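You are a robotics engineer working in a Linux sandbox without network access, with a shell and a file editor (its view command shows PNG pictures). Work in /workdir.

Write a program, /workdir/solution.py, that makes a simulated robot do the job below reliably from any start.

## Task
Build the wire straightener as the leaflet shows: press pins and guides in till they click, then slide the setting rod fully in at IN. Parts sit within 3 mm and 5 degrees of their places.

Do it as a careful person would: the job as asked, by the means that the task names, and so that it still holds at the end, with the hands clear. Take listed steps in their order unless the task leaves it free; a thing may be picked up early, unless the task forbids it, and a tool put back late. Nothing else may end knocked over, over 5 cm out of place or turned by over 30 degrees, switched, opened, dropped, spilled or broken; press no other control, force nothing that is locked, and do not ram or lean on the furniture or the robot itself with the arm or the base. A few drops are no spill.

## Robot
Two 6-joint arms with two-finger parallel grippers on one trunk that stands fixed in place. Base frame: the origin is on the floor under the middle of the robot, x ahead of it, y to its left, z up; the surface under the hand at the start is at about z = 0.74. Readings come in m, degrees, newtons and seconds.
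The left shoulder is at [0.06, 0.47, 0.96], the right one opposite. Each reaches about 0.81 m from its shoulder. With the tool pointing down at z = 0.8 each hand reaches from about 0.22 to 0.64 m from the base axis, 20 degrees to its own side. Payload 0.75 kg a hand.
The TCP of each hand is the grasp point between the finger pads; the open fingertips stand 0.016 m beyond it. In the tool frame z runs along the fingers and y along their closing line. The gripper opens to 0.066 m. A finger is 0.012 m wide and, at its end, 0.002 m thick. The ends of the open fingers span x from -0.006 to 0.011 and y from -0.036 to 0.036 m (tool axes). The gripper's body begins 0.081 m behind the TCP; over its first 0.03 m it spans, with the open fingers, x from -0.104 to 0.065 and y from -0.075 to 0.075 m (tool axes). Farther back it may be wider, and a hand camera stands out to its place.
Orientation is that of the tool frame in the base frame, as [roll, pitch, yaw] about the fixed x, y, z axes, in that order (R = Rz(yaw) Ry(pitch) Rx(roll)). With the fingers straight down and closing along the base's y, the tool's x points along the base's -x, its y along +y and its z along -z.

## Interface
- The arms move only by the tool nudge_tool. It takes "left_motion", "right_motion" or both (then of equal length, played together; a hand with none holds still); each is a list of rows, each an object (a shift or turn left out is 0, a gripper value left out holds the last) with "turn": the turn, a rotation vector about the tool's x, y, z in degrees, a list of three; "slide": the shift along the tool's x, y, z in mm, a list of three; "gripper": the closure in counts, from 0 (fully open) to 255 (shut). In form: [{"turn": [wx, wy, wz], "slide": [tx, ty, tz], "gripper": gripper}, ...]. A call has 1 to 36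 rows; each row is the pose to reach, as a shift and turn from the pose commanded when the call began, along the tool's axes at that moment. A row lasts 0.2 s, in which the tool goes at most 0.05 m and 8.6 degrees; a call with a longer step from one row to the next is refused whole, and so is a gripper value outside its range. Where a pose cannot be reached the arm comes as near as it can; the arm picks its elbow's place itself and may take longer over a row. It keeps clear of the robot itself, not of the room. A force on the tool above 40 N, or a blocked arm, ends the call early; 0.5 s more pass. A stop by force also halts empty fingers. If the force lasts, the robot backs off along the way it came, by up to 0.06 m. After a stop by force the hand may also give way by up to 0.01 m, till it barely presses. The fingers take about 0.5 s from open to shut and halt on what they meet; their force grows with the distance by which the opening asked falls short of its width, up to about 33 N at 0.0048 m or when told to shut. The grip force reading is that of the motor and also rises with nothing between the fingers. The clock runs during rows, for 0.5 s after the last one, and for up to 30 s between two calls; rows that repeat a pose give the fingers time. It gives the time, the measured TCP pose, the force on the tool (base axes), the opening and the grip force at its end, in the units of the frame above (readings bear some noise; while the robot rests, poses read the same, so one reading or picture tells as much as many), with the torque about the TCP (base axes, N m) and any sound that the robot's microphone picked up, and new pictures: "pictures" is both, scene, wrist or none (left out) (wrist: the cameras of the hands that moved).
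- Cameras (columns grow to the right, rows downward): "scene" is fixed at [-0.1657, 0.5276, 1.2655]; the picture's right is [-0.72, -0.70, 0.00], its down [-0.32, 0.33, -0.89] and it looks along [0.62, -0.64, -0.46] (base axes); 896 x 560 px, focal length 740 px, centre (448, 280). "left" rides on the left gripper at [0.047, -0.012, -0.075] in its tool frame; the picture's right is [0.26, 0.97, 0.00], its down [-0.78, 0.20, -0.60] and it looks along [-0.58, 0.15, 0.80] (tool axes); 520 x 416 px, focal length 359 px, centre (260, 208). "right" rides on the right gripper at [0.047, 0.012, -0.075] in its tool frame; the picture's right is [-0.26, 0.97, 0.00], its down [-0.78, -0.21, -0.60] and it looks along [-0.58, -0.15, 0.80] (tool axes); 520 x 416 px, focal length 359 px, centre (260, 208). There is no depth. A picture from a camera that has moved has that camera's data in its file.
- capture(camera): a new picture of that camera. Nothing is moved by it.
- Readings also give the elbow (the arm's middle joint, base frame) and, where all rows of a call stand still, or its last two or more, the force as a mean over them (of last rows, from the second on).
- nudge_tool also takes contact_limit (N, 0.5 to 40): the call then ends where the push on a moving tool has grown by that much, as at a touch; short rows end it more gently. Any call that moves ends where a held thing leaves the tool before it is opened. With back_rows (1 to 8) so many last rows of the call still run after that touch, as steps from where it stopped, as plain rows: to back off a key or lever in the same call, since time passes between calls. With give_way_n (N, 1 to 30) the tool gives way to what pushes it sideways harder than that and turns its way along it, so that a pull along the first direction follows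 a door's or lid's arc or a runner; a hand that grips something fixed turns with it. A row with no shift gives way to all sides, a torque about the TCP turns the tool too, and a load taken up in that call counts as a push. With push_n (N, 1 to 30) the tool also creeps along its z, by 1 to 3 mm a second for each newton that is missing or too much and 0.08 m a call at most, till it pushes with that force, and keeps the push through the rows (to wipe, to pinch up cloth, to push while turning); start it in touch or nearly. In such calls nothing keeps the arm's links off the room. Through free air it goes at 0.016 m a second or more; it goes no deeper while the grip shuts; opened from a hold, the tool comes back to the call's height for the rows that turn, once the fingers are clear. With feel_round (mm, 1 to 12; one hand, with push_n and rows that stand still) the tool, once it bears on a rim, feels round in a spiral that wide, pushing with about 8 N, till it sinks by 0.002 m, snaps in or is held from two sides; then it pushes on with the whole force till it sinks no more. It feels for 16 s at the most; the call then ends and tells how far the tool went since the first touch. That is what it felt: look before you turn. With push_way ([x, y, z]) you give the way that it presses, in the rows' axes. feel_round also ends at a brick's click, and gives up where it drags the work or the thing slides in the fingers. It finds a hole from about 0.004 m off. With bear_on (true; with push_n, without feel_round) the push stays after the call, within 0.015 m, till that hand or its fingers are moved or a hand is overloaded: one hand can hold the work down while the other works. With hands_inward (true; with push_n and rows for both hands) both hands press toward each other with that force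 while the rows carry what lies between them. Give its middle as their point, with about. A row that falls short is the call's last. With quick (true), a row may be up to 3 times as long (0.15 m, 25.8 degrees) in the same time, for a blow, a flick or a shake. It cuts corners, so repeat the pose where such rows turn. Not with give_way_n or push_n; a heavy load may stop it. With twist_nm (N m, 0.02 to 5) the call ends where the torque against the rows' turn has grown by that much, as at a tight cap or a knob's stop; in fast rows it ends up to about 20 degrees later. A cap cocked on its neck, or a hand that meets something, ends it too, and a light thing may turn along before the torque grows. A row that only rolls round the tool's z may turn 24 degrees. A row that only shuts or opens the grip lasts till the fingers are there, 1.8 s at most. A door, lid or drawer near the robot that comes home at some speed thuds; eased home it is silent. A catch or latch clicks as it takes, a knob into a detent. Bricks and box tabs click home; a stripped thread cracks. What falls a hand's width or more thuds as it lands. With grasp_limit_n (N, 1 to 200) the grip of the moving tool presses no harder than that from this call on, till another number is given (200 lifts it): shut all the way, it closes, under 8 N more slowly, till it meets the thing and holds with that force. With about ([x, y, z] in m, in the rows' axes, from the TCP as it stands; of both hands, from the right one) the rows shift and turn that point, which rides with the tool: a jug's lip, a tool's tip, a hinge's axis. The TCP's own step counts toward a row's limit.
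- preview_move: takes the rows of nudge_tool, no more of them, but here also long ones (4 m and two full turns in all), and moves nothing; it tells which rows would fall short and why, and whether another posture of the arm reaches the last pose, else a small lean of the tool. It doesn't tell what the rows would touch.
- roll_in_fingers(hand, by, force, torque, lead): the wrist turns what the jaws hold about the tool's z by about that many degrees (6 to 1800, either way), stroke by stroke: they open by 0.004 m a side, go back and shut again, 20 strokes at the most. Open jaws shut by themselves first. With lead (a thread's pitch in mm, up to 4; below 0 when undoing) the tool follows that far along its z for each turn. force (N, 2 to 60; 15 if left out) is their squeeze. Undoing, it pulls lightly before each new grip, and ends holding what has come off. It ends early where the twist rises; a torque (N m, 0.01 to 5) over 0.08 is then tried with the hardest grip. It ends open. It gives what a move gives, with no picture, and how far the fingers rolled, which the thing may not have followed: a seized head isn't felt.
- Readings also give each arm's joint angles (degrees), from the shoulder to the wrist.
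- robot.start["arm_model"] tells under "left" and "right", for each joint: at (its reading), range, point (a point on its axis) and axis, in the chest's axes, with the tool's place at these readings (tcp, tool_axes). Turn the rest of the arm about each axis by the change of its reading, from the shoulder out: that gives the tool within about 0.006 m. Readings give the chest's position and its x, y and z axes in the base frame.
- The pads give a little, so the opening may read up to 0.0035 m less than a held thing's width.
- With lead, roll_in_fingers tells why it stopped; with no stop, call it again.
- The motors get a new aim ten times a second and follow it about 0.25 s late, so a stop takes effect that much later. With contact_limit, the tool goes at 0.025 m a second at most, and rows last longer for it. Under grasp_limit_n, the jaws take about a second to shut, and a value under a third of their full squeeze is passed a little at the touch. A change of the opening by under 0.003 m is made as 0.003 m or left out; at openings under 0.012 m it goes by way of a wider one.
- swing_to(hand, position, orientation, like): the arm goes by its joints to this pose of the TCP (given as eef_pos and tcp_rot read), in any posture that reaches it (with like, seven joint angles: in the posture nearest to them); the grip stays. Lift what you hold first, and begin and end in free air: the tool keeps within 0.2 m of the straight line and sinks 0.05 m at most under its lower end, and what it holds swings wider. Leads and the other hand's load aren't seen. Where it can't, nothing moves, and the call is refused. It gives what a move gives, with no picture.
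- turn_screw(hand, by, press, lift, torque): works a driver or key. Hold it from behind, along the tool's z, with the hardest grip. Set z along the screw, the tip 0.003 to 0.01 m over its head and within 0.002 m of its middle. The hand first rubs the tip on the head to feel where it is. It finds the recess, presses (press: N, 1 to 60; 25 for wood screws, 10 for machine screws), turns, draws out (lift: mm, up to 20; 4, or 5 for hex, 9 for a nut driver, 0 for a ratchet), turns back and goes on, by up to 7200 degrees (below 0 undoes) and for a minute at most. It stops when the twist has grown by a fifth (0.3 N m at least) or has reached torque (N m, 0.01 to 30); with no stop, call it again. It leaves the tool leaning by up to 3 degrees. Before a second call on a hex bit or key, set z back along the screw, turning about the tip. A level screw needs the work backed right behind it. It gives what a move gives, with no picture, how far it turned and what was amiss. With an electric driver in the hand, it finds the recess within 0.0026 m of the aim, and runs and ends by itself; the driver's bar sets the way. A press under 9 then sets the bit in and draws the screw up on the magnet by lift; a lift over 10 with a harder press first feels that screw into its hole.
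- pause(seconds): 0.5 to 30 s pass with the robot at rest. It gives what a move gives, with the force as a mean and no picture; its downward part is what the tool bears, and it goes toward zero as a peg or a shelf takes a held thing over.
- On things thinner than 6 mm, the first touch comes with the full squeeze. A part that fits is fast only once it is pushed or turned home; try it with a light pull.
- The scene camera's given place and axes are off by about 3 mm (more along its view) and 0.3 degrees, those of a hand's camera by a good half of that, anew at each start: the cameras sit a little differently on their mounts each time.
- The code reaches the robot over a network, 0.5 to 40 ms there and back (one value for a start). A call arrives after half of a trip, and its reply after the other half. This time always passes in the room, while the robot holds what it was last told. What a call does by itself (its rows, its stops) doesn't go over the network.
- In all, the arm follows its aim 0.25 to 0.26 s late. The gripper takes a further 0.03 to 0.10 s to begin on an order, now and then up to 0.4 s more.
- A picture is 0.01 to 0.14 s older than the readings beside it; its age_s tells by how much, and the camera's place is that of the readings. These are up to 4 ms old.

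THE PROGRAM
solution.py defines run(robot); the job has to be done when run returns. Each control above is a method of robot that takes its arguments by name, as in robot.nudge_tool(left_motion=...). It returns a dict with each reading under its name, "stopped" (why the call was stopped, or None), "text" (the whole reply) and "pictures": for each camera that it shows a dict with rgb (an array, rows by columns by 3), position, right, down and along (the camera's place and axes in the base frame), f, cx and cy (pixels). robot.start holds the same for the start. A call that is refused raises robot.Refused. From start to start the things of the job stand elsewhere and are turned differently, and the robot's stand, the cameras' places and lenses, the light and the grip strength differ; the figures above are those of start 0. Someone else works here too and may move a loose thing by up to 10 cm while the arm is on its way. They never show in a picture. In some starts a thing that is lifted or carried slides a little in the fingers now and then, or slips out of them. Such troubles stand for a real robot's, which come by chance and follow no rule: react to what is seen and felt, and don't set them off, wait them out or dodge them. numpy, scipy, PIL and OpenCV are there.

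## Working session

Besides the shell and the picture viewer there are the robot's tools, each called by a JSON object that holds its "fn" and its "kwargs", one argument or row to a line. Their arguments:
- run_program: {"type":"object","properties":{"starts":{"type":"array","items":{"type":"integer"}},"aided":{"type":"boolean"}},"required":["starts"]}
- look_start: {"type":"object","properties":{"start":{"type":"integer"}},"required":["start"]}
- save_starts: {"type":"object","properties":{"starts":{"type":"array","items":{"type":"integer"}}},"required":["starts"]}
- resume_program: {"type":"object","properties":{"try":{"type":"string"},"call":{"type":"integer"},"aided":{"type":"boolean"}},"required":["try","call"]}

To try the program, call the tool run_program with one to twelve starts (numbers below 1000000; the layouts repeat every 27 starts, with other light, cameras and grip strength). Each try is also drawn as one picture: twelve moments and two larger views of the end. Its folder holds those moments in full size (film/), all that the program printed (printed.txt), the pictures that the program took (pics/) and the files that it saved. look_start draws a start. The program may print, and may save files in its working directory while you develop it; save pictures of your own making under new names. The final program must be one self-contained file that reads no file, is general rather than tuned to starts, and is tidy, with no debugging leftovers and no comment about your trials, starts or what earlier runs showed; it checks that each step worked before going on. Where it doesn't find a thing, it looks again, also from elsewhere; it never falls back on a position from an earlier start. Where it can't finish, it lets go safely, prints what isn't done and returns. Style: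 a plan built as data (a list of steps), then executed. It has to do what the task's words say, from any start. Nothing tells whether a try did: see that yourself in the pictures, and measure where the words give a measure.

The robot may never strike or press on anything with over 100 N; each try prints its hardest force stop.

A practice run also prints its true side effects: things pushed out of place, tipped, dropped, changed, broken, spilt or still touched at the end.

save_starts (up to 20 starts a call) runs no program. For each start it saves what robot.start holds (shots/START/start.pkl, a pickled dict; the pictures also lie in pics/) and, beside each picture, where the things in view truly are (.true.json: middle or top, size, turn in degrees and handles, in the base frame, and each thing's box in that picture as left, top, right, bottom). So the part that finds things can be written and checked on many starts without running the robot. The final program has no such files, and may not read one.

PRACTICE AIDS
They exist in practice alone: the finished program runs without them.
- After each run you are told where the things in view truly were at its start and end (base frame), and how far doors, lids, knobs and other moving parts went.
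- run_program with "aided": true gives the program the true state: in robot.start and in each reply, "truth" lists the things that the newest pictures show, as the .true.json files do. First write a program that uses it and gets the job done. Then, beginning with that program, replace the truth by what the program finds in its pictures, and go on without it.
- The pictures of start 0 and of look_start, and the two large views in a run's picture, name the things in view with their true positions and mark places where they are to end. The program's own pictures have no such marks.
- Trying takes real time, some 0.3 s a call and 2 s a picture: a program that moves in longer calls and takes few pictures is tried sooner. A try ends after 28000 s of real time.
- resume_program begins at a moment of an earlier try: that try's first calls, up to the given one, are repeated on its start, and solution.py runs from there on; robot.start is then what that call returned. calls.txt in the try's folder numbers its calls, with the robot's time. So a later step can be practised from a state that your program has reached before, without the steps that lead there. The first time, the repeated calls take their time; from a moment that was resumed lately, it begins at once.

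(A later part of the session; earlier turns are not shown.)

```bash
cd /workdir; wc -l src/*; cat dev/ed.py; cat dev/harness.py; cat dev/sol_whole.py; cat dev/build.py
```

```text
   223 src/a_geometry.py
   182 src/b_arm.py
   213 src/c_view.py
   108 src/d_calib.py
   278 src/e_models.py
   214 src/f_motion.py
    63 src/g_survey.py
   290 src/h_find.py
   392 src/i_grips.py
   164 src/k_eyes.py
   449 src/m_work.py
   197 src/z_run.py
  2773 total
def edit(path,*pairs):
    p='/workdir/src/'+path+'.py'; s=open(p).read()
    for old,new in zip(pairs[::2],pairs[1::2]):
        if isinstance(old,tuple):
            assert s.count(old[0])==1,(path,old[0],s.count(old[0]))
            a=s.index(old[0]); b=s.index(old[1],a+1) if old[1] else len(s); s=s[:a]+new+s[b:]
        else:
            assert s.count(old)==1,(path,old,s.count(old)); s=s.replace(old,new)
    open(p,'w').write(s)
"""Development wrapper: logs, overlays, state dumps and resuming."""
import sys,pickle,time,traceback,os,types,shutil,glob
def load():
    lib=types.ModuleType('lib'); sys.modules['lib']=lib; src=open('/workdir/dev/lib.py').read(); open('lib.py','w').write(src); exec(compile(src,os.path.abspath('lib.py'),'exec'),lib.__dict__); return lib
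class GiveUp(Exception): pass
def allseats(L): return L.BUSHES+L.ROLLERS+L.PINS+L.GUIDES+[L.WIRE_PATH]
class Proxy:
    def __init__(s,robot,st,start=None): s.r=robot; s.st=st; s.start=start or robot.start; s.Refused=robot.Refused
    def __getattr__(s,name):
        f=getattr(s.r,name)
        def g(**a):
            r=f(**a); s.st.count+=1
            for l in r.get('text','').split('\n'):
                if l.startswith('heard') or 'out of reach' in l or 'short' in l: print('      [%s]'%l[:200],file=s.st.f)
            if r.get('stopped'): print('      [STOPPED %s]'%r['stopped'][:200],file=s.st.f)
            return r
        return g
def state(L,b):
    S=allseats(L); sc=b.scene; fit=list(sc.fitted.values())
    return dict(errors=[a.errors for a in b.arms],commands=[a.command for a in b.arms],sure=[a.sure for a in b.arms],joints=[a.joints for a in b.arms],tints=[b.tints.get(a) for a in b.arms+[None]],
      things=[(t.model.name,t.pose) for t in sc.things() if t not in fit],fitted=[(S.index(k),t.pose) for k,t in sc.fitted.items()],done=[S.index(k) for k in sc.seated],clicks=b.rig.clicks,scene_pose=b.calibration.scene_pose())
def restore(L,b,d):
    S=allseats(L); M={m.name:m for m in list(L.KIT)+[L.STATION,L.LEAFLET,L.STAND,L.BED]}
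    sc=b.scene=L.Scene(L.np.array([P for n,P in d['things'] if n=='tray']))
    for n,P in d['things']:
        if n in('station','leaflet','stand','bed'): setattr(sc,n,L.Thing(M[n],P))
        elif n!='tray': sc.loose.append(L.Thing(M[n],P))
    sc.fitted={S[k]:L.Thing(S[k].model,P) for k,P in d['fitted']}; sc.seated={S[k] for k in d['done']}; b.done=set(L.PLAN[:1]); b.rig.clicks=d.get('clicks',0)
    for a,e,c,s,q in zip(b.arms,d['errors'],d['commands'],d['sure'],d['joints']): a.errors,a.command,a.sure,a.joints=e,c,s,q
    b.tints=dict(zip(b.arms+[None],d['tints'])); b.calibration=types.SimpleNamespace(scene_pose=lambda:d['scene_pose'])
def attach(L,robot,cls=None):
    np,cv2=L.np,L.cv2; f=open('log.txt','w'); calls=[]; n=[0]; os.makedirs('ov',exist_ok=True); st=types.SimpleNamespace(b=None,calls=calls,f=f,count=0,points={})
    L.LOG.append(lambda *a:print(*(('%.2f'%x if isinstance(x,float) else x) for x in a),file=f,flush=True))
    def show(tag,views,model,pose,others):
        for view in views:
            e=L.sighted(model,pose,view,others); uv,nn=view.normals(*L.posed(pose,e))
            if len(e): off,cl=view.edge_search(uv,nn,1.5)
            else: off=cl=np.zeros(0)
            n[0]+=1; pickle.dump((tag,cv2.imencode('.jpg',view.rgb[...,::-1],[1,95])[1],uv,(cl>.25)&(abs(off)<1),view.project(L.place_of(pose)[None])[0],
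                dict(cam=view.pose,f=view.focal,c=view.centre,pose=pose,model=getattr(model,'name','assembly'),joints=view.joints,hand=view.arm and view.arm.hand,opening=view.arm and view.arm.opening,blockers=[(s.corners.astype('f4'),s.planes.astype('f4')) for s in view.blockers])),open('ov/%04d.pkl'%n[0],'wb'))
            print('      #%d c%d'%(n[0],st.count),file=f)
    L.SHOW.append(show); play=L.Rig.play
    def play2(self,arm,commands,opening=None,picture=False):
        q0=arm.joints.copy()
        try: return play(self,arm,commands,opening,picture)
        finally:
            r=self.reply; J=arm.jacobian(arm.joints); F=np.array(r[arm.hand+'_ft_force']); T=np.array(r[arm.hand+'_ft_torque'])
            calls.append((arm.hand,sys._getframe(1).f_code.co_name,sys._getframe(2).f_code.co_name,q0,np.array(commands)[-3:],arm.joints.copy(),J[:3].T@F*np.degrees(.001)+J[3:].T@T,F,bool(st.b and st.b.hold),st.count))
    L.Rig.play=play2
    start=None; found=None
    if robot.start['time_s']>1:
        for p in sorted(glob.glob('/workdir/runs/*/points.pkl')):
            for k,d in pickle.load(open(p,'rb')).items():
                if abs(d['time']-robot.start['time_s'])<15 and max(abs(np.subtract(robot.start[h+'_eef_pos'],d['eef'][h])).max() for h in('left','right'))<3e-4: found=(p,k,d)
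        start=pickle.load(open(found[2]['origin'],'rb'))['start']; st.count=found[1]; print('RESUMED',found[:2],file=f)
    b=st.b=(cls or L.Builder)(Proxy(robot,st,start)); mb=b.map_bench; st.origin=None
    if found: restore(L,b,found[2]); b.rig.note(robot.start); b.rig.clicks=found[2].get('clicks',0); st.origin=found[2]['origin']; b.done|=set(L.PLAN[:2])
    def m(views):
        b.scene=mb(views); dump(L,b,views,'map.pkl'); L.log('MAP missing',[b.scene.missing(m) for m in L.KIT],'bed',b.scene.bed.place,L.heading(b.scene.bed.pose[:3,0])); return b.scene
    b.map_bench=m
    def checkpoint(b,goal):
        if b.scene and not b.hold:
            S=allseats(L); r=b.rig.reply; print('POINT c%d t%.0f'%(st.count,r['time_s']),(goal.model.name,S.index(goal)) if goal in S else '','done',len(b.scene.seated),file=f,flush=True)
            st.points[st.count]=dict(state(L,b),time=r['time_s'],eef={h:r[h+'_eef_pos'] for h in('left','right')},origin=st.origin); pickle.dump(st.points,open('points.pkl','wb'))
    L.CHECKPOINT=checkpoint; rec=b.recover; st.setbacks=0; t0=robot.start['time_s']
    def recover(*a):
        st.setbacks+=1
        st.msgs=getattr(st,'msgs',[])+[str(a[0].args[0])[:30]]
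        if len(st.msgs)>3 and len(set(st.msgs[-4:]))==1: raise GiveUp
        if st.setbacks>st.most or b.rig.reply['time_s']-t0>st.limit: raise GiveUp
        return rec(*a)
    b.recover=recover; st.most,st.limit=12,2000
    if not found:
        os.makedirs('/workdir/dbg/starts',exist_ok=True); st.origin='/workdir/dbg/starts/%d_%d.pkl'%(time.time(),abs(hash(tuple(robot.start['left_eef_pos'])))%10**8)
        pickle.dump(dict(start={k:v for k,v in robot.start.items() if k!='truth'}),open(st.origin,'wb'))
    return st
def dump(L,e,views,name):
    cv2=L.cv2; s={k:v for k,v in e.rig.robot.start.items() if k!='truth'}
    pickle.dump(dict(state(L,e),start=s,views=[(None if v.arm is None else e.arms.index(v.arm),v.joints,v.pose,cv2.imencode('.png',v.rgb)[1],v.focal,v.centre,[(b.corners,b.planes) for b in v.blockers]) for v in views]),open(name,'wb'))
def guarded(st,fn):
    try: fn()
    except GiveUp: print('GAVE UP',file=st.f); print('GAVE UP (dev limit)')
    except Exception: print(traceback.format_exc(),file=st.f,flush=True); print('EXCEPTION')
    finally:
        pickle.dump(st.calls,open('calls.pkl','wb')); print('END cpu %.0f sim %.0f calls %d'%(time.process_time(),st.b.rig.reply['time_s'],st.count),file=st.f,flush=True)
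import sys; sys.path.insert(0,'/workdir/dev')
import harness
def run(robot):
    L=harness.load(); st=harness.attach(L,robot); L.Builder=lambda robot:st.b
    harness.guarded(st,lambda:L.run(robot))
import glob,sys
def source(final=False):
    s=''.join(open(f).read() for f in sorted(glob.glob('/workdir/src/*.py'))).rstrip()+'\n'
    s=''.join(l for l in s.splitlines(True) if not l.rstrip().endswith('#DBG' if final else '#FINAL'))
    return s.replace('  #FINAL','')
if __name__=='__main__':
    open('/workdir/dev/lib.py','w').write(source())
    if 'final' in sys.argv: open('/workdir/solution.py','w').write(source(True))
```

```bash
cd /workdir; cat src/a_geometry.py src/b_arm.py src/f_motion.py
```

```text
"""Builds the wire straightener: bushes, rollers, axle pins, wire guides, setting rod.

The robot first calibrates its arms and cameras on the marks of the two kit trays and
maps the bench.  It then works through a list of steps.  Every step looks at its part,
plans a grip that suits both ends of the move (with a stop on the bench or a change of
hands where none does), measures the part in the fingers, sets it in and checks it.

Lengths are in mm and angles in degrees; poses are 4 x 4 matrices in the base frame.
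"""
from collections import Counter
from collections.abc import Callable
from contextlib import suppress
from copy import copy
from dataclasses import dataclass
from functools import cache, cached_property
from itertools import chain, islice, pairwise, product

import cv2
import numpy as np
from scipy.spatial import ConvexHull
from scipy.spatial.transform import Rotation

cv2.setNumThreads(1)
LOG = []; np.set_printoptions(linewidth=200, suppress=True, precision=1)  #DBG
def log(*a): [f(*a) for f in LOG]  #DBG
SHOW = []  #DBG
def show(*a): [f(*a) for f in SHOW]  #DBG
def CHECKPOINT(*a): pass  #DBG

X, Y, Z = 0, 1, 2
UP = np.array([0.0, 0.0, 1.0])
BENCH = 740.0


class Setback(Exception):
    """A move did not go as planned; the step has to look again and start over."""


class Missing(Setback):
    """A part is not where it was thought to be: the place, and pictures of it."""


# ------------------------------------------------------------------ geometry

def turn(axis, angle):
    """Rotations about one coordinate axis."""
    angle = np.radians(angle)
    pose = np.tile(np.eye(4), np.shape(angle) + (1, 1))
    i, j = (axis + 1) % 3, (axis + 2) % 3
    pose[..., i, i] = pose[..., j, j] = np.cos(angle)
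    pose[..., j, i] = np.sin(angle)
    pose[..., i, j] = -np.sin(angle)
    return pose


def shift(x=0.0, y=0.0, z=0.0):
    """Translations."""
    offset = np.stack(np.broadcast_arrays(x, y, z), -1)
    pose = np.tile(np.eye(4), offset.shape[:-1] + (1, 1))
    pose[..., :3, 3] = offset
    return pose


def twist(motion):
    """Poses from a shift and a rotation vector, six numbers each."""
    motion = np.asarray(motion, float)
    pose = shift(motion[..., 0], motion[..., 1], motion[..., 2])
    turns = Rotation.from_rotvec(motion[..., 3:].reshape(-1, 3), degrees=True)
    pose[..., :3, :3] = turns.as_matrix().reshape(motion.shape[:-1] + (3, 3))
    return pose


def untwist(pose):
    """The six numbers of poses."""
    turns = Rotation.from_matrix(pose[..., :3, :3].reshape(-1, 3, 3)).as_rotvec(degrees=True)
    return np.concatenate([pose[..., :3, 3], turns.reshape(pose.shape[:-2] + (3,))], -1)


def invert(pose):
    result = np.zeros_like(pose)
    result[..., :3, :3] = np.swapaxes(pose[..., :3, :3], -1, -2)
    result[..., :3, 3:] = -result[..., :3, :3] @ pose[..., :3, 3:]
    result[..., 3, 3] = 1.0
    return result


def carry(pose, points):
    """Points of a frame, seen from outside it."""
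    return points @ np.swapaxes(pose[..., :3, :3], -1, -2) + pose[..., None, :3, 3]


def place_of(pose):
    return pose[..., :3, 3]


def moved(pose, offset):
    """Poses shifted along the base axes."""
    offset = np.asarray(offset, float)
    return shift(offset[..., 0], offset[..., 1], offset[..., 2]) @ pose


def flat_pose(x, y, z, yaw):
    return shift(x, y, z) @ turn(Z, yaw)


def heading(vector):
    return np.degrees(np.arctan2(vector[..., 1], vector[..., 0]))


def length(vector):
    return np.sqrt(np.einsum("...i,...i", vector, vector))


def unit(vector):
    return vector / (length(vector)[..., None] + 1e-12)


def angle_between(a, b):
    return np.degrees(np.arccos(np.clip((unit(a) * unit(b)).sum(-1), -1, 1)))


def wrapped(angle):
    return (angle + 180.0) % 360.0 - 180.0


def triangulated(sightings, rays):
    """The vector that best agrees with sightings of it, each of which is vague along its ray."""
    weights = np.eye(3) - 0.99 * unit(rays)[:, :, None] * unit(rays)[:, None]
    return np.linalg.solve(weights.sum(0), np.einsum("kij,kj->i", weights, sightings))


def combinations(*ranges):
    """Every combination of the values, as one flat array per range."""
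    return [grid.ravel() for grid in np.meshgrid(*ranges, indexing="ij")]


class Solid:
    """A convex body, for tests of clearance and of sight."""

    def __init__(self, corners, planes=None):
        self.corners = np.asarray(corners, float)
        if planes is None:
            planes = np.unique(ConvexHull(self.corners).equations.round(5), axis=0)
        self.planes = planes
        self.centre = self.corners.mean(0)
        self.radius = length(self.corners - self.centre).max()

    def at(self, pose):
        return Solid(carry(pose, self.corners), self.planes @ invert(pose))

    def distance(self, points):
        """How far points lie outside; never more than the true distance."""
        heights = self.planes[:, :3] @ points.reshape(-1, 3).T
        heights += self.planes[:, 3:]
        return heights.max(0).reshape(points.shape[:-1])

    def hides(self, eye, points, grow=0.0):
        """Which points the body hides from the eye."""
        start = points @ self.planes[:, :3].T + self.planes[:, 3] - grow
        rate = (eye - points) @ self.planes[:, :3].T
        crossing = -start / np.where(abs(rate) < 1e-9, 1e-9, rate)
        enter = np.where(rate < -1e-9, crossing, 0.0).max(-1)
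        leave = np.where(rate < -1e-9, 1.0, crossing).min(-1)
        return np.maximum(enter, 0.0) < np.minimum(leave, 1.0)


def box(xs, ys, zs):
    return Solid(np.stack(combinations(xs, ys, zs), -1))


def drum(radius, zs, sides=16):
    angle, z = combinations(np.arange(sides) * 2 * np.pi / sides, zs)
    return Solid(np.stack([radius * np.cos(angle), radius * np.sin(angle), z], -1))


class Shape:
    """Solids that move together, with points on their surface."""

    def __init__(self, points, solids):
        self.points, self.solids = points, solids
        self.centre = (points.min(0) + points.max(0)) / 2
        self.radius = length(points - self.centre).max()

    def gaps(self, poses, obstacles, enough=20.0):
        """The least gap to the obstacles at each pose; exact only between zero and `enough`."""
        gaps = np.full(len(poses), 1.0) * enough
        if not len(poses):
            return gaps
        middles = carry(poses, self.centre[None])[:, 0]
        middle = middles.mean(0)
        reach = length(middles - middle).max() + self.radius + gaps.max()
        for obstacle in obstacles:
            if obstacle.distance(middle) < reach:
                near = np.flatnonzero((obstacle.distance(middles) < self.radius + gaps) & (gaps > -3))
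                points = (poses[near, :3, :3].reshape(-1, 3) @ self.points.T).reshape(len(near), 3, len(self.points))
                gap = obstacle.distance(np.moveaxis(points + poses[near, :3, 3:], 2, 0)).min(0)
                close = (gap < gaps[near] + 8) & (gap > -3)
                if obstacle.radius < 100 and close.any():
                    corners = carry(invert(poses[near[close]]), obstacle.corners)
                    for solid in self.solids:
                        gap[close] = np.minimum(gap[close], solid.distance(corners).min(-1))
                gaps[near] = np.minimum(gaps[near], gap)
        return gaps


def solve(residuals, spread, start=None, tolerance=0.5, rounds=4):
    """Robust least squares about zero with the given prior spreads.

    `residuals` maps rows of unknowns to rows of residuals in pixels.
    Returns the unknowns, their covariance and the last residuals.
    """
    spread = np.asarray(spread, float)
    x = np.zeros(len(spread)) if start is None else np.array(start, float)
    probes = np.vstack([np.zeros(len(x)), 0.01 * np.eye(len(x))])
    for _ in range(rounds):
        values = residuals(x + probes)
        now, slopes = values[0], (values[1:] - values[0]) / 0.01
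        weights = 1.0 / (tolerance ** 2 + now ** 2)
        information = (slopes * weights) @ slopes.T + np.diag(spread ** -2)
        step = np.linalg.solve(information, slopes @ (weights * now) + x / spread ** 2)
        x -= step
    return x, np.linalg.inv(information), now - step @ slopes


# ------------------------------------------------------------------ the arms

OPEN = 66.0
JOINT_RANGE = np.array([[-60, 110], [-60, 68], [24, 150], [-125, 125], [14, 118], [-170, 170]])
ERROR_SPREAD = np.array([0.6, 0.8, 0.8, 2.5, 2.5, 2.5,       # joint zeros
                         5.0, 5.0, 5.0, 0.5, 0.5, 0.5,       # the arm's foot
                         1.6, 1.6, 1.6, 0.25, 0.25, 0.25])   # the camera's mount
BENCH_MIDDLE = shift(480.0, 0.0, BENCH)

# Sections of a finger from its tip back: z, lowest and highest x, inner and outer y.
FINGER = np.array([[16, -2, 8.5, 0, 2.5], [0, -7, 11.5, 0.5, 9], [-35, -22, 19, 2.5, 25],
                   [-50, -31, 28, 3, 29], [-76, -31, 28, 3, 29]])


def finger_piece(side, zs):
    """A stretch of one finger of the shut hand."""
    x0, x1, y0, y1 = (np.interp(np.negative(zs), -FINGER[:, 0], FINGER[:, k]) for k in range(1, 5))
    points = np.array([np.stack([x, side * y, zs], -1)
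                       for x, y in ((x0, y0), (x1, y0), (x0, y1), (x1, y1), ((x0 + x1) / 2, y1))])
    return Shape(points.reshape(-1, 3), [Solid(points[:4, [0, len(zs) // 2, -1]].reshape(-1, 3))])


FINGERS = {side: [finger_piece(side, zs) for zs in ((16, 12, 8, 4, 0, -6, -13), (-13, -22, -35, -50, -62, -76))]
           for side in (1, -1)}


def read_pose(reply, hand):
    pose = shift(*(1000.0 * np.array(reply[hand + "_eef_pos"])))
    pose[:3, :3] = Rotation.from_euler("xyz", reply[hand + "_tcp_rot"], degrees=True).as_matrix()
    return pose


def given_camera(picture):
    pose = shift(*(1000.0 * np.array(picture["position"])))
    axes = np.stack([picture["right"], picture["down"], picture["along"]], -1)
    pose[:3, :3] = Rotation.from_matrix(axes).as_matrix()
    return pose


def lattice(xs, ys, zs):
    return np.stack(combinations(xs, ys, zs), -1).astype(float)


class Arm:
    """Kinematics and shape of one arm, with the errors that calibration finds."""

    def __init__(self, hand, start):
        self.hand = hand
        self.sign = 1 if hand == "right" else -1
        model = start["arm_model"][hand]
        points = 1000.0 * np.array(model["point"])
        self.shoulder = points[1] + 1000.0 * np.array(start["chest position"])
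        upper = points[3] - points[1]
        self.upper = length(upper)
        self.crook = angle_between(upper, UP) - model["at"][1]
        self.fore = length(points[5] - points[3])
        self.reach = length(1000.0 * np.array(model["tcp"]) - points[5])
        self.mount = invert(read_pose(start, hand)) @ given_camera(start["pictures"][hand])
        self.errors = np.zeros(18)
        near, far = sorted([-2 * self.sign, 30 * self.sign])
        self.body = [box((-35, 26), (-76, 76), (-112, -74)),
                     Solid([[x, y, z] for y in (near, far) for x, z in
                            ((20, -82), (20, -90), (51, -71), (65, -84), (50, -98))]),
                     Solid([[x, y, z] for y in (-25, 25) for x, z in
                            ((-35, -105), (-35, -130), (-94, -87), (-110, -116), (-70, -137))]),
                     box((-42, 25), (-25, 25), (-200, -112))]
        self.body_shape = Shape(np.vstack([lattice((-35, 26), np.linspace(-76, 76, 9), (-74, -112)),
                                           lattice((-94, -65), (-25, -8, 8, 25), (-87,)),
                                           lattice((51,), np.linspace(near, far, 3), (-71,)),
                                           *[solid.corners for solid in self.body[1:3]]]), self.body[:3])
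        self.joints = np.zeros(6)
        self.command = np.zeros(6)
        self.sure = False   # whether the command is known, and not just guessed
        self.opening = OPEN

    def frames(self, q):
        """Frames of the upper arm, the forearm and the tool for joint angles."""
        waist = shift(*self.shoulder) @ turn(Z, self.sign * q[..., 0])
        upper = waist @ turn(Y, q[..., 1] + self.crook)
        fore = upper @ shift(z=self.upper) @ turn(Y, q[..., 2] - self.crook)
        wrist = fore @ shift(z=self.fore) @ turn(Z, self.sign * q[..., 3]) @ turn(Y, q[..., 4])
        return upper, fore, wrist @ turn(Z, self.sign * q[..., 5]) @ shift(z=self.reach)

    def nominal(self, q):
        """The tool pose that the robot reads at these joint angles."""
        return self.frames(q)[2]

    def nominal_joints(self, pose):
        """Joint angles for poses as the robot reads them; NaN where out of reach."""
        wrist = place_of(pose) - self.reach * pose[..., :3, Z] - self.shoulder
        cosine = ((wrist ** 2).sum(-1) - self.upper ** 2 - self.fore ** 2) / (2 * self.upper * self.fore)
        bend = np.arccos(np.where(abs(cosine) <= 1, cosine, np.nan))
        lean = np.degrees(np.arctan2(length(wrist[..., :2]), wrist[..., 2])
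                          - np.arctan2(self.fore * np.sin(bend), self.upper + self.fore * cosine))
        bend = np.degrees(bend)
        rest = invert(turn(Z, heading(wrist)) @ turn(Y, lean + bend)) @ pose
        return np.stack([self.sign * heading(wrist), lean - self.crook, bend + self.crook,
                         self.sign * heading(rest[..., :3, Z]),
                         np.degrees(np.arccos(np.clip(rest[..., 2, 2], -1, 1))),
                         self.sign * np.degrees(np.arctan2(rest[..., 2, 1], -rest[..., 2, 0]))], -1)

    @staticmethod
    def foot(errors):
        return BENCH_MIDDLE @ twist(errors[..., 6:12]) @ invert(BENCH_MIDDLE)

    def tool(self, q=None, errors=None):
        """Where the tool truly is at these readings."""
        q = self.joints if q is None else q
        errors = self.errors if errors is None else errors
        return self.foot(errors) @ self.nominal(q + errors[..., :6])

    def camera(self, q=None, errors=None):
        errors = self.errors if errors is None else errors
        return self.tool(q, errors) @ self.lens(errors)

    def lens(self, errors=None):
        """The camera's pose in the tool frame."""
        return self.mount @ twist((self.errors if errors is None else errors)[..., 12:])

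    def joints_for(self, pose):
        """Readings at which the tool truly has these poses."""
        return self.nominal_joints(invert(self.foot(self.errors)) @ pose) - self.errors[:6]

    @staticmethod
    def leeway(q):
        """Degrees left to the nearest end of the working range; negative beyond it."""
        room = np.minimum(q - JOINT_RANGE[:, 0], JOINT_RANGE[:, 1] - q).min(-1)
        return np.nan_to_num(room, nan=-99.0)

    def jacobian(self, q):  #DBG
        """Tool motion (mm and degrees, base axes) per degree of each joint."""  #DBG
        poses = self.tool(q + 0.01 * np.vstack([np.zeros(6), np.eye(6)]))  #DBG
        turns = untwist(poses[1:] @ invert(poses[0]))[:, 3:]  #DBG
        return np.hstack([place_of(poses[1:]) - place_of(poses[0]), turns]).T / 0.01  #DBG
  #DBG
    def point(self, point):
        """Where a point of the tool frame is now."""
        return carry(self.tool(), point[None])[0]

    def speeds(self, point):
        """How far each joint moves a point of the tool frame per degree."""
        places = carry(self.tool(self.joints + 0.01 * np.vstack([np.zeros(6), np.eye(6)])), point[None])[:, 0]
        return (places[1:] - places[0]).T / 0.01

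    def fingers(self, opening):
        """The fingers as solids in the tool frame."""
        return [solid.at(shift(y=side * opening / 2))
                for side, pieces in FINGERS.items() for piece in pieces for solid in piece.solids]

    def gaps(self, poses, opening, obstacles, enough=20.0):
        """The least gap between the hand and the obstacles at each tool pose."""
        gaps = enough
        for side, pieces in FINGERS.items():
            for piece in pieces:
                gaps = piece.gaps(poses @ shift(y=side * opening / 2), obstacles, gaps)
        return self.body_shape.gaps(poses, obstacles, gaps + 4.0) - 4.0

    def can_take(self, q, leeway=0.0):
        """Which postures lie within the joints' ranges and keep the hand off the forearm."""
        fine = self.leeway(q) >= leeway
        _, fore, tool = self.frames(q[fine])
        corners = carry(invert(fore) @ tool, self.body[2].corners)
        fine[fine] = ((length(corners[..., :2]) > 50) | (corners[..., Z] > self.fore + 20)).all(-1)
        return fine

    def forearm(self, q):
        """Points on the axes of the forearm and the wrist."""
        _, fore, tool = self.frames(q + self.errors[:6])
        return np.concatenate([carry(fore, np.outer([0.4, 0.7, 1.0], self.fore * UP)), carry(tool, -140.0 * UP[None])], -2)

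    def solids(self, q=None):
        """The whole arm as solids in the base frame."""
        q = self.joints if q is None else q
        upper, fore, _ = self.frames(q + self.errors[:6])
        tool = self.tool(q)
        return ([solid.at(tool) for solid in self.fingers(self.opening) + self.body]
                + [LINK.at(upper), LINK.at(fore)])


LINK = box((-45, 45), (-45, 45), (-30, 335))



# ------------------------------------------------------------------ motion

REST = np.array([0.0, 1.0, 0.35, 0.0, 0.1, 0.0])       # a joint rests this far past its command
DRAG = np.array([0.13, 0.8, 0.35, 0.22, 0.22, 0.25])   # and trails by this much when it moves
STIFFNESS = np.array([1.5, 4.7, 5.0, 0.175, 2.0, 0.18])    # N m per degree
MOST_TRIM = np.maximum(1.5 / STIFFNESS, 0.5)
SHOULDER = np.eye(6)[1]
ROW_SHIFT, ROW_TURN, CALL_ROWS = 48.0, 8.3, 36


def strides(poses):
    """The share of the longest allowed row that each step between poses takes."""
    steps = untwist(invert(poses[:-1]) @ poses[1:])
    return np.maximum(length(steps[:, :3]) / ROW_SHIFT, length(steps[:, 3:]) / ROW_TURN)


def resampled(path, places):
    """Postures at fractional places along a list of postures."""
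    return np.stack([np.interp(places, np.arange(len(path)), column) for column in np.transpose(path)], -1)


def densely(path, count=12):
    return resampled(path, np.linspace(0, len(path) - 1, count * (len(path) - 1) + 1))


class Rig:
    """The robot's controls, driven by joint angles with their sag and friction allowed for."""

    def __init__(self, robot):
        self.robot = robot
        self.arms = [Arm(hand, robot.start) for hand in ("left", "right")]
        self.working = self.arms[0]   # the arm that moved last
        self.clicks = 0               # of parts going home, less those of parts coming out again
        self.note(robot.start)

    def hear(self, reply):
        sounds = " ".join(text for text in reply.get("text", "").splitlines() if text.startswith("heard"))
        self.clicks += sounds.count("snap") - sounds.count("pop")
        return reply

    def note(self, reply):
        self.reply = self.hear(reply)
        for arm in self.arms:
            arm.joints = arm.nominal_joints(read_pose(reply, arm.hand))
            arm.opening = 1000.0 * reply[arm.hand + "_gripper_width"]
        return reply

    def call(self, control, **arguments):
        try:
            return self.note(control(**arguments))
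        except self.robot.Refused as refusal:
            raise Setback(str(refusal)) from refusal

    def swing(self, arm, q):
        """Goes through free air to a posture, which also makes the command known again."""
        pose = arm.nominal(q - REST)
        angles = Rotation.from_matrix(pose[:3, :3]).as_euler("xyz", degrees=True)
        self.call(self.robot.swing_to, hand=arm.hand, position=(place_of(pose) / 1000.0).tolist(),
                  orientation=angles.tolist(), like=np.insert(q - REST, 2, 0.0).tolist())
        arm.command, arm.sure = q - REST, True

    def play(self, arm, commands, opening=None, picture=False):
        """Sends joint commands, one to a row."""
        self.working = arm
        for first in range(0, len(commands), CALL_ROWS):
            chunk = commands[first:first + CALL_ROWS]
            steps = untwist(invert(arm.nominal(arm.command)) @ arm.nominal(chunk))
            rows = [{"slide": step[:3].tolist(), "turn": step[3:].tolist()} for step in steps]
            if opening is not None:
                for row in rows:
                    row["gripper"] = int(round(255 * np.clip(1 - opening / OPEN, 0, 1)))
            pictures = "wrist" if picture and first + CALL_ROWS >= len(commands) else "none"
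            reply = self.call(self.robot.nudge_tool, pictures=pictures, **{arm.hand + "_motion": rows})
            if reply["stopped"] or "out of reach" in reply["text"]:
                arm.command, arm.sure = arm.joints.copy(), False
                raise Setback(reply["stopped"] or "the %s arm fell short" % arm.hand)
            arm.command = chunk[-1].copy()
        return reply

    def steer(self, arm, commands, pace=1.0, rests=0, **options):
        """Plays a way of joint commands, starting and ending gently."""
        if np.isnan(commands).any():
            raise Setback("out of reach")
        way = densely(np.vstack([arm.command, commands]), 8)
        along = np.concatenate([[0], np.cumsum(strides(arm.nominal(way)) + 1e-6)])
        count = int(np.ceil(along[-1] / (0.95 * pace) + 0.8))
        speeds = np.minimum(1.0, 0.6 * np.minimum(np.arange(count) + 1, count - np.arange(count)))
        places = np.interp(np.cumsum(speeds) / speeds.sum() * along[-1], along, np.arange(len(way)))
        return self.play(arm, resampled(way, np.append(places, [len(way)] * rests)), **options)

    def follow(self, arm, path, trim=0.0, **options):
        """Moves along a list of postures."""
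        way = densely(np.vstack([arm.joints, path]), 4)
        direction = np.clip(np.diff(way, axis=0) * 4 / 0.3, -1, 1)
        return self.steer(arm, way[1:] - REST + DRAG * direction + trim, **options)

    def glide(self, arm, pose, pace=0.3, **options):
        """Moves the tool along a straight line."""
        start = arm.tool()
        path = arm.joints_for(start @ twist(np.linspace(0.25, 1, 4)[:, None] * untwist(invert(start) @ pose)))
        return self.follow(arm, path, pace=pace, **options)

    def track(self, arm, poses, trim=0.0):
        """Glides from pose to pose, making up on each leg for what the last one missed; gives that trim."""
        for pose in poses:
            self.glide(arm, pose, 0.15, trim=trim)
            trim = np.clip(trim + 0.6 * (arm.joints_for(pose) - arm.joints), -MOST_TRIM, MOST_TRIM)
            log('    track', (invert(pose) @ arm.tool() @ shift(3, 0, 10))[:3, 3] - [3, 0, 10], trim, self.reply[arm.hand + '_ft_force'])  #DBG
        return trim

    def creep(self, arm, change):
        """Turns joints by small angles, first taking up the play that their friction leaves."""
        lag, edge = arm.joints - arm.command - REST, -DRAG * np.sign(change)
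        step = np.where(lag * edge > 0, change, change + lag - 0.7 * edge)
        self.steer(arm, arm.command + np.where(change == 0, 0.0, step))

    def settle(self, arm, pose, point, tolerance, rounds=4):
        """Corrects till a point of the tool is within a tolerance of its goal; gives the miss in tool axes."""
        for left in range(rounds, -1, -1):
            miss = carry(invert(pose), arm.point(point)[None])[0] - point
            log('    settle', miss)  #DBG
            if not left or (abs(miss) < tolerance).all() or length(miss) > 9.0:
                return miss
            change = arm.joints_for(pose) - arm.joints
            self.creep(arm, change * (abs(change) * np.maximum(length(arm.speeds(point).T), 0.5) > 0.4))

    def hover(self, arm, pose, point):
        """Goes to the posture for a pose, with the shoulder holding a point of the tool a little above it."""
        q = arm.joints_for(pose)
        q[1] += 10.0 / arm.speeds(point)[Z, 1]
        self.follow(arm, q[None], pace=0.15)

    def aim(self, arm, pose, point, tolerance):
        """Brings a hovering point of the tool onto the arc along which the shoulder lowers it to its goal."""
        for _ in range(12):
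            speeds = arm.speeds(point)
            arc = speeds[:, 1] / speeds[Z, 1]
            miss = carry(pose, point[None])[0] - arm.point(point)
            level, aside = (speeds - np.outer(arc, speeds[Z]))[:2], (miss - arc * miss[Z])[:2]
            change = (arm.joints_for(pose) - arm.joints) * (1 - SHOULDER)
            log('    aim', aside, '%.1f %.1f' % (miss[Z], abs(change).max()))  #DBG
            if miss[Z] > -1.8:
                change = SHOULDER * (5.0 + miss[Z]) / speeds[Z, 1]
            elif length(aside) > 2.5 or abs(change).max() > 1.8:
                change[1] = max(0.0, 4.0 + miss[Z] - speeds[Z] @ change) / speeds[Z, 1]
            elif length(aside) > tolerance:
                effort, change = np.array([3, 0, 3, 1, 1]), np.zeros(6)
                pair = min(([3, 4], [0, 4], [2, 3], [0, 2]),
                           key=lambda pair: length(np.linalg.lstsq(level[:, pair], aside)[0] * effort[pair]))
                change[pair] = np.linalg.lstsq(level[:, pair], aside)[0]
            else:
                return
            self.creep(arm, change * (abs(change) * np.maximum(length(speeds.T), 1.0) > 0.25))

    def sink(self, arm, point, height):
        """Lowers a point of the tool by the shoulder alone, till it is down to a height or bears lightly."""
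        command = arm.joints - REST
        command[1] = max(command[1], arm.command[1])
        for _ in range(18):
            self.play(arm, command + np.outer([0.11, 0.22], SHOULDER))
            command = arm.command
            log('    sink %.1f lag %.2f' % (arm.point(point)[Z] - height, command[1] + REST[1] - DRAG[1] - arm.joints[1]))  #DBG
            if arm.point(point)[Z] < height or command[1] + REST[1] - DRAG[1] - arm.joints[1] > 0.2:
                break

    def push(self, arm, pose, point, force):
        """Presses down with a point of the tool, which is held up at about the given pose."""
        q, lower = arm.joints_for(moved(pose, np.outer([0, -8], UP)))
        torques = -force * arm.speeds(point)[Z] * np.degrees(0.001)
        self.steer(arm, q - REST + torques / STIFFNESS + 0.8 * DRAG * np.clip((lower - q) / 0.4, -1, 1), pace=0.2)

    def bear_down(self, arm, pose, point, depth, forces):
        """Takes a point of the tool straight down from a pose, harder as it stalls; gives how far it sank.

        Ends at the depth, at a click, or where the point slides off to one side.
        """
        start, clicks, forces = carry(pose, point[None])[0], self.clicks, list(forces)
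        gone = arm.point(point) - start
        while forces and 0.5 - gone[Z] < depth and length(gone[:2]) < 6.0 and self.clicks == clicks:
            self.push(arm, moved(pose, max(gone[Z] - 3.0, -depth) * UP), point, forces[0])
            before, gone = gone, arm.point(point) - start
            log('    bear', forces[0], gone, self.reply[arm.hand + '_ft_force'])  #DBG
            if before[Z] - gone[Z] < 0.8:
                forces.pop(0)
        return -gone[Z]

    def relax(self, arm):
        """Takes the strain out of the joints, so that the hand stays put when it lets go."""
        self.steer(arm, arm.joints - REST + 0.3 * DRAG * SHOULDER)

    def grip(self, arm, opening):
        """Opens or shuts the fingers and waits for them."""
        if abs(arm.opening - opening) > 1.5:
            self.play(arm, arm.command[None], opening)

    def capture(self, camera):
        return self.hear(self.robot.capture(camera=camera))

    def hand_view(self, arm, reply=None):
        """The picture of a hand's camera, from a reply or taken anew."""
        reply = reply or self.capture(arm.hand)
        return self.framed(View(reply["pictures"][arm.hand], arm.camera(), arm))

    def scene_view(self, pose, reply=None):
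        reply = reply or self.capture("scene")
        return self.framed(View(reply["pictures"]["scene"], pose))

    def framed(self, view):
        for arm in self.arms:
            solids = arm.solids()
            view.blockers += solids[:4] if arm is view.arm else solids
        return view
```

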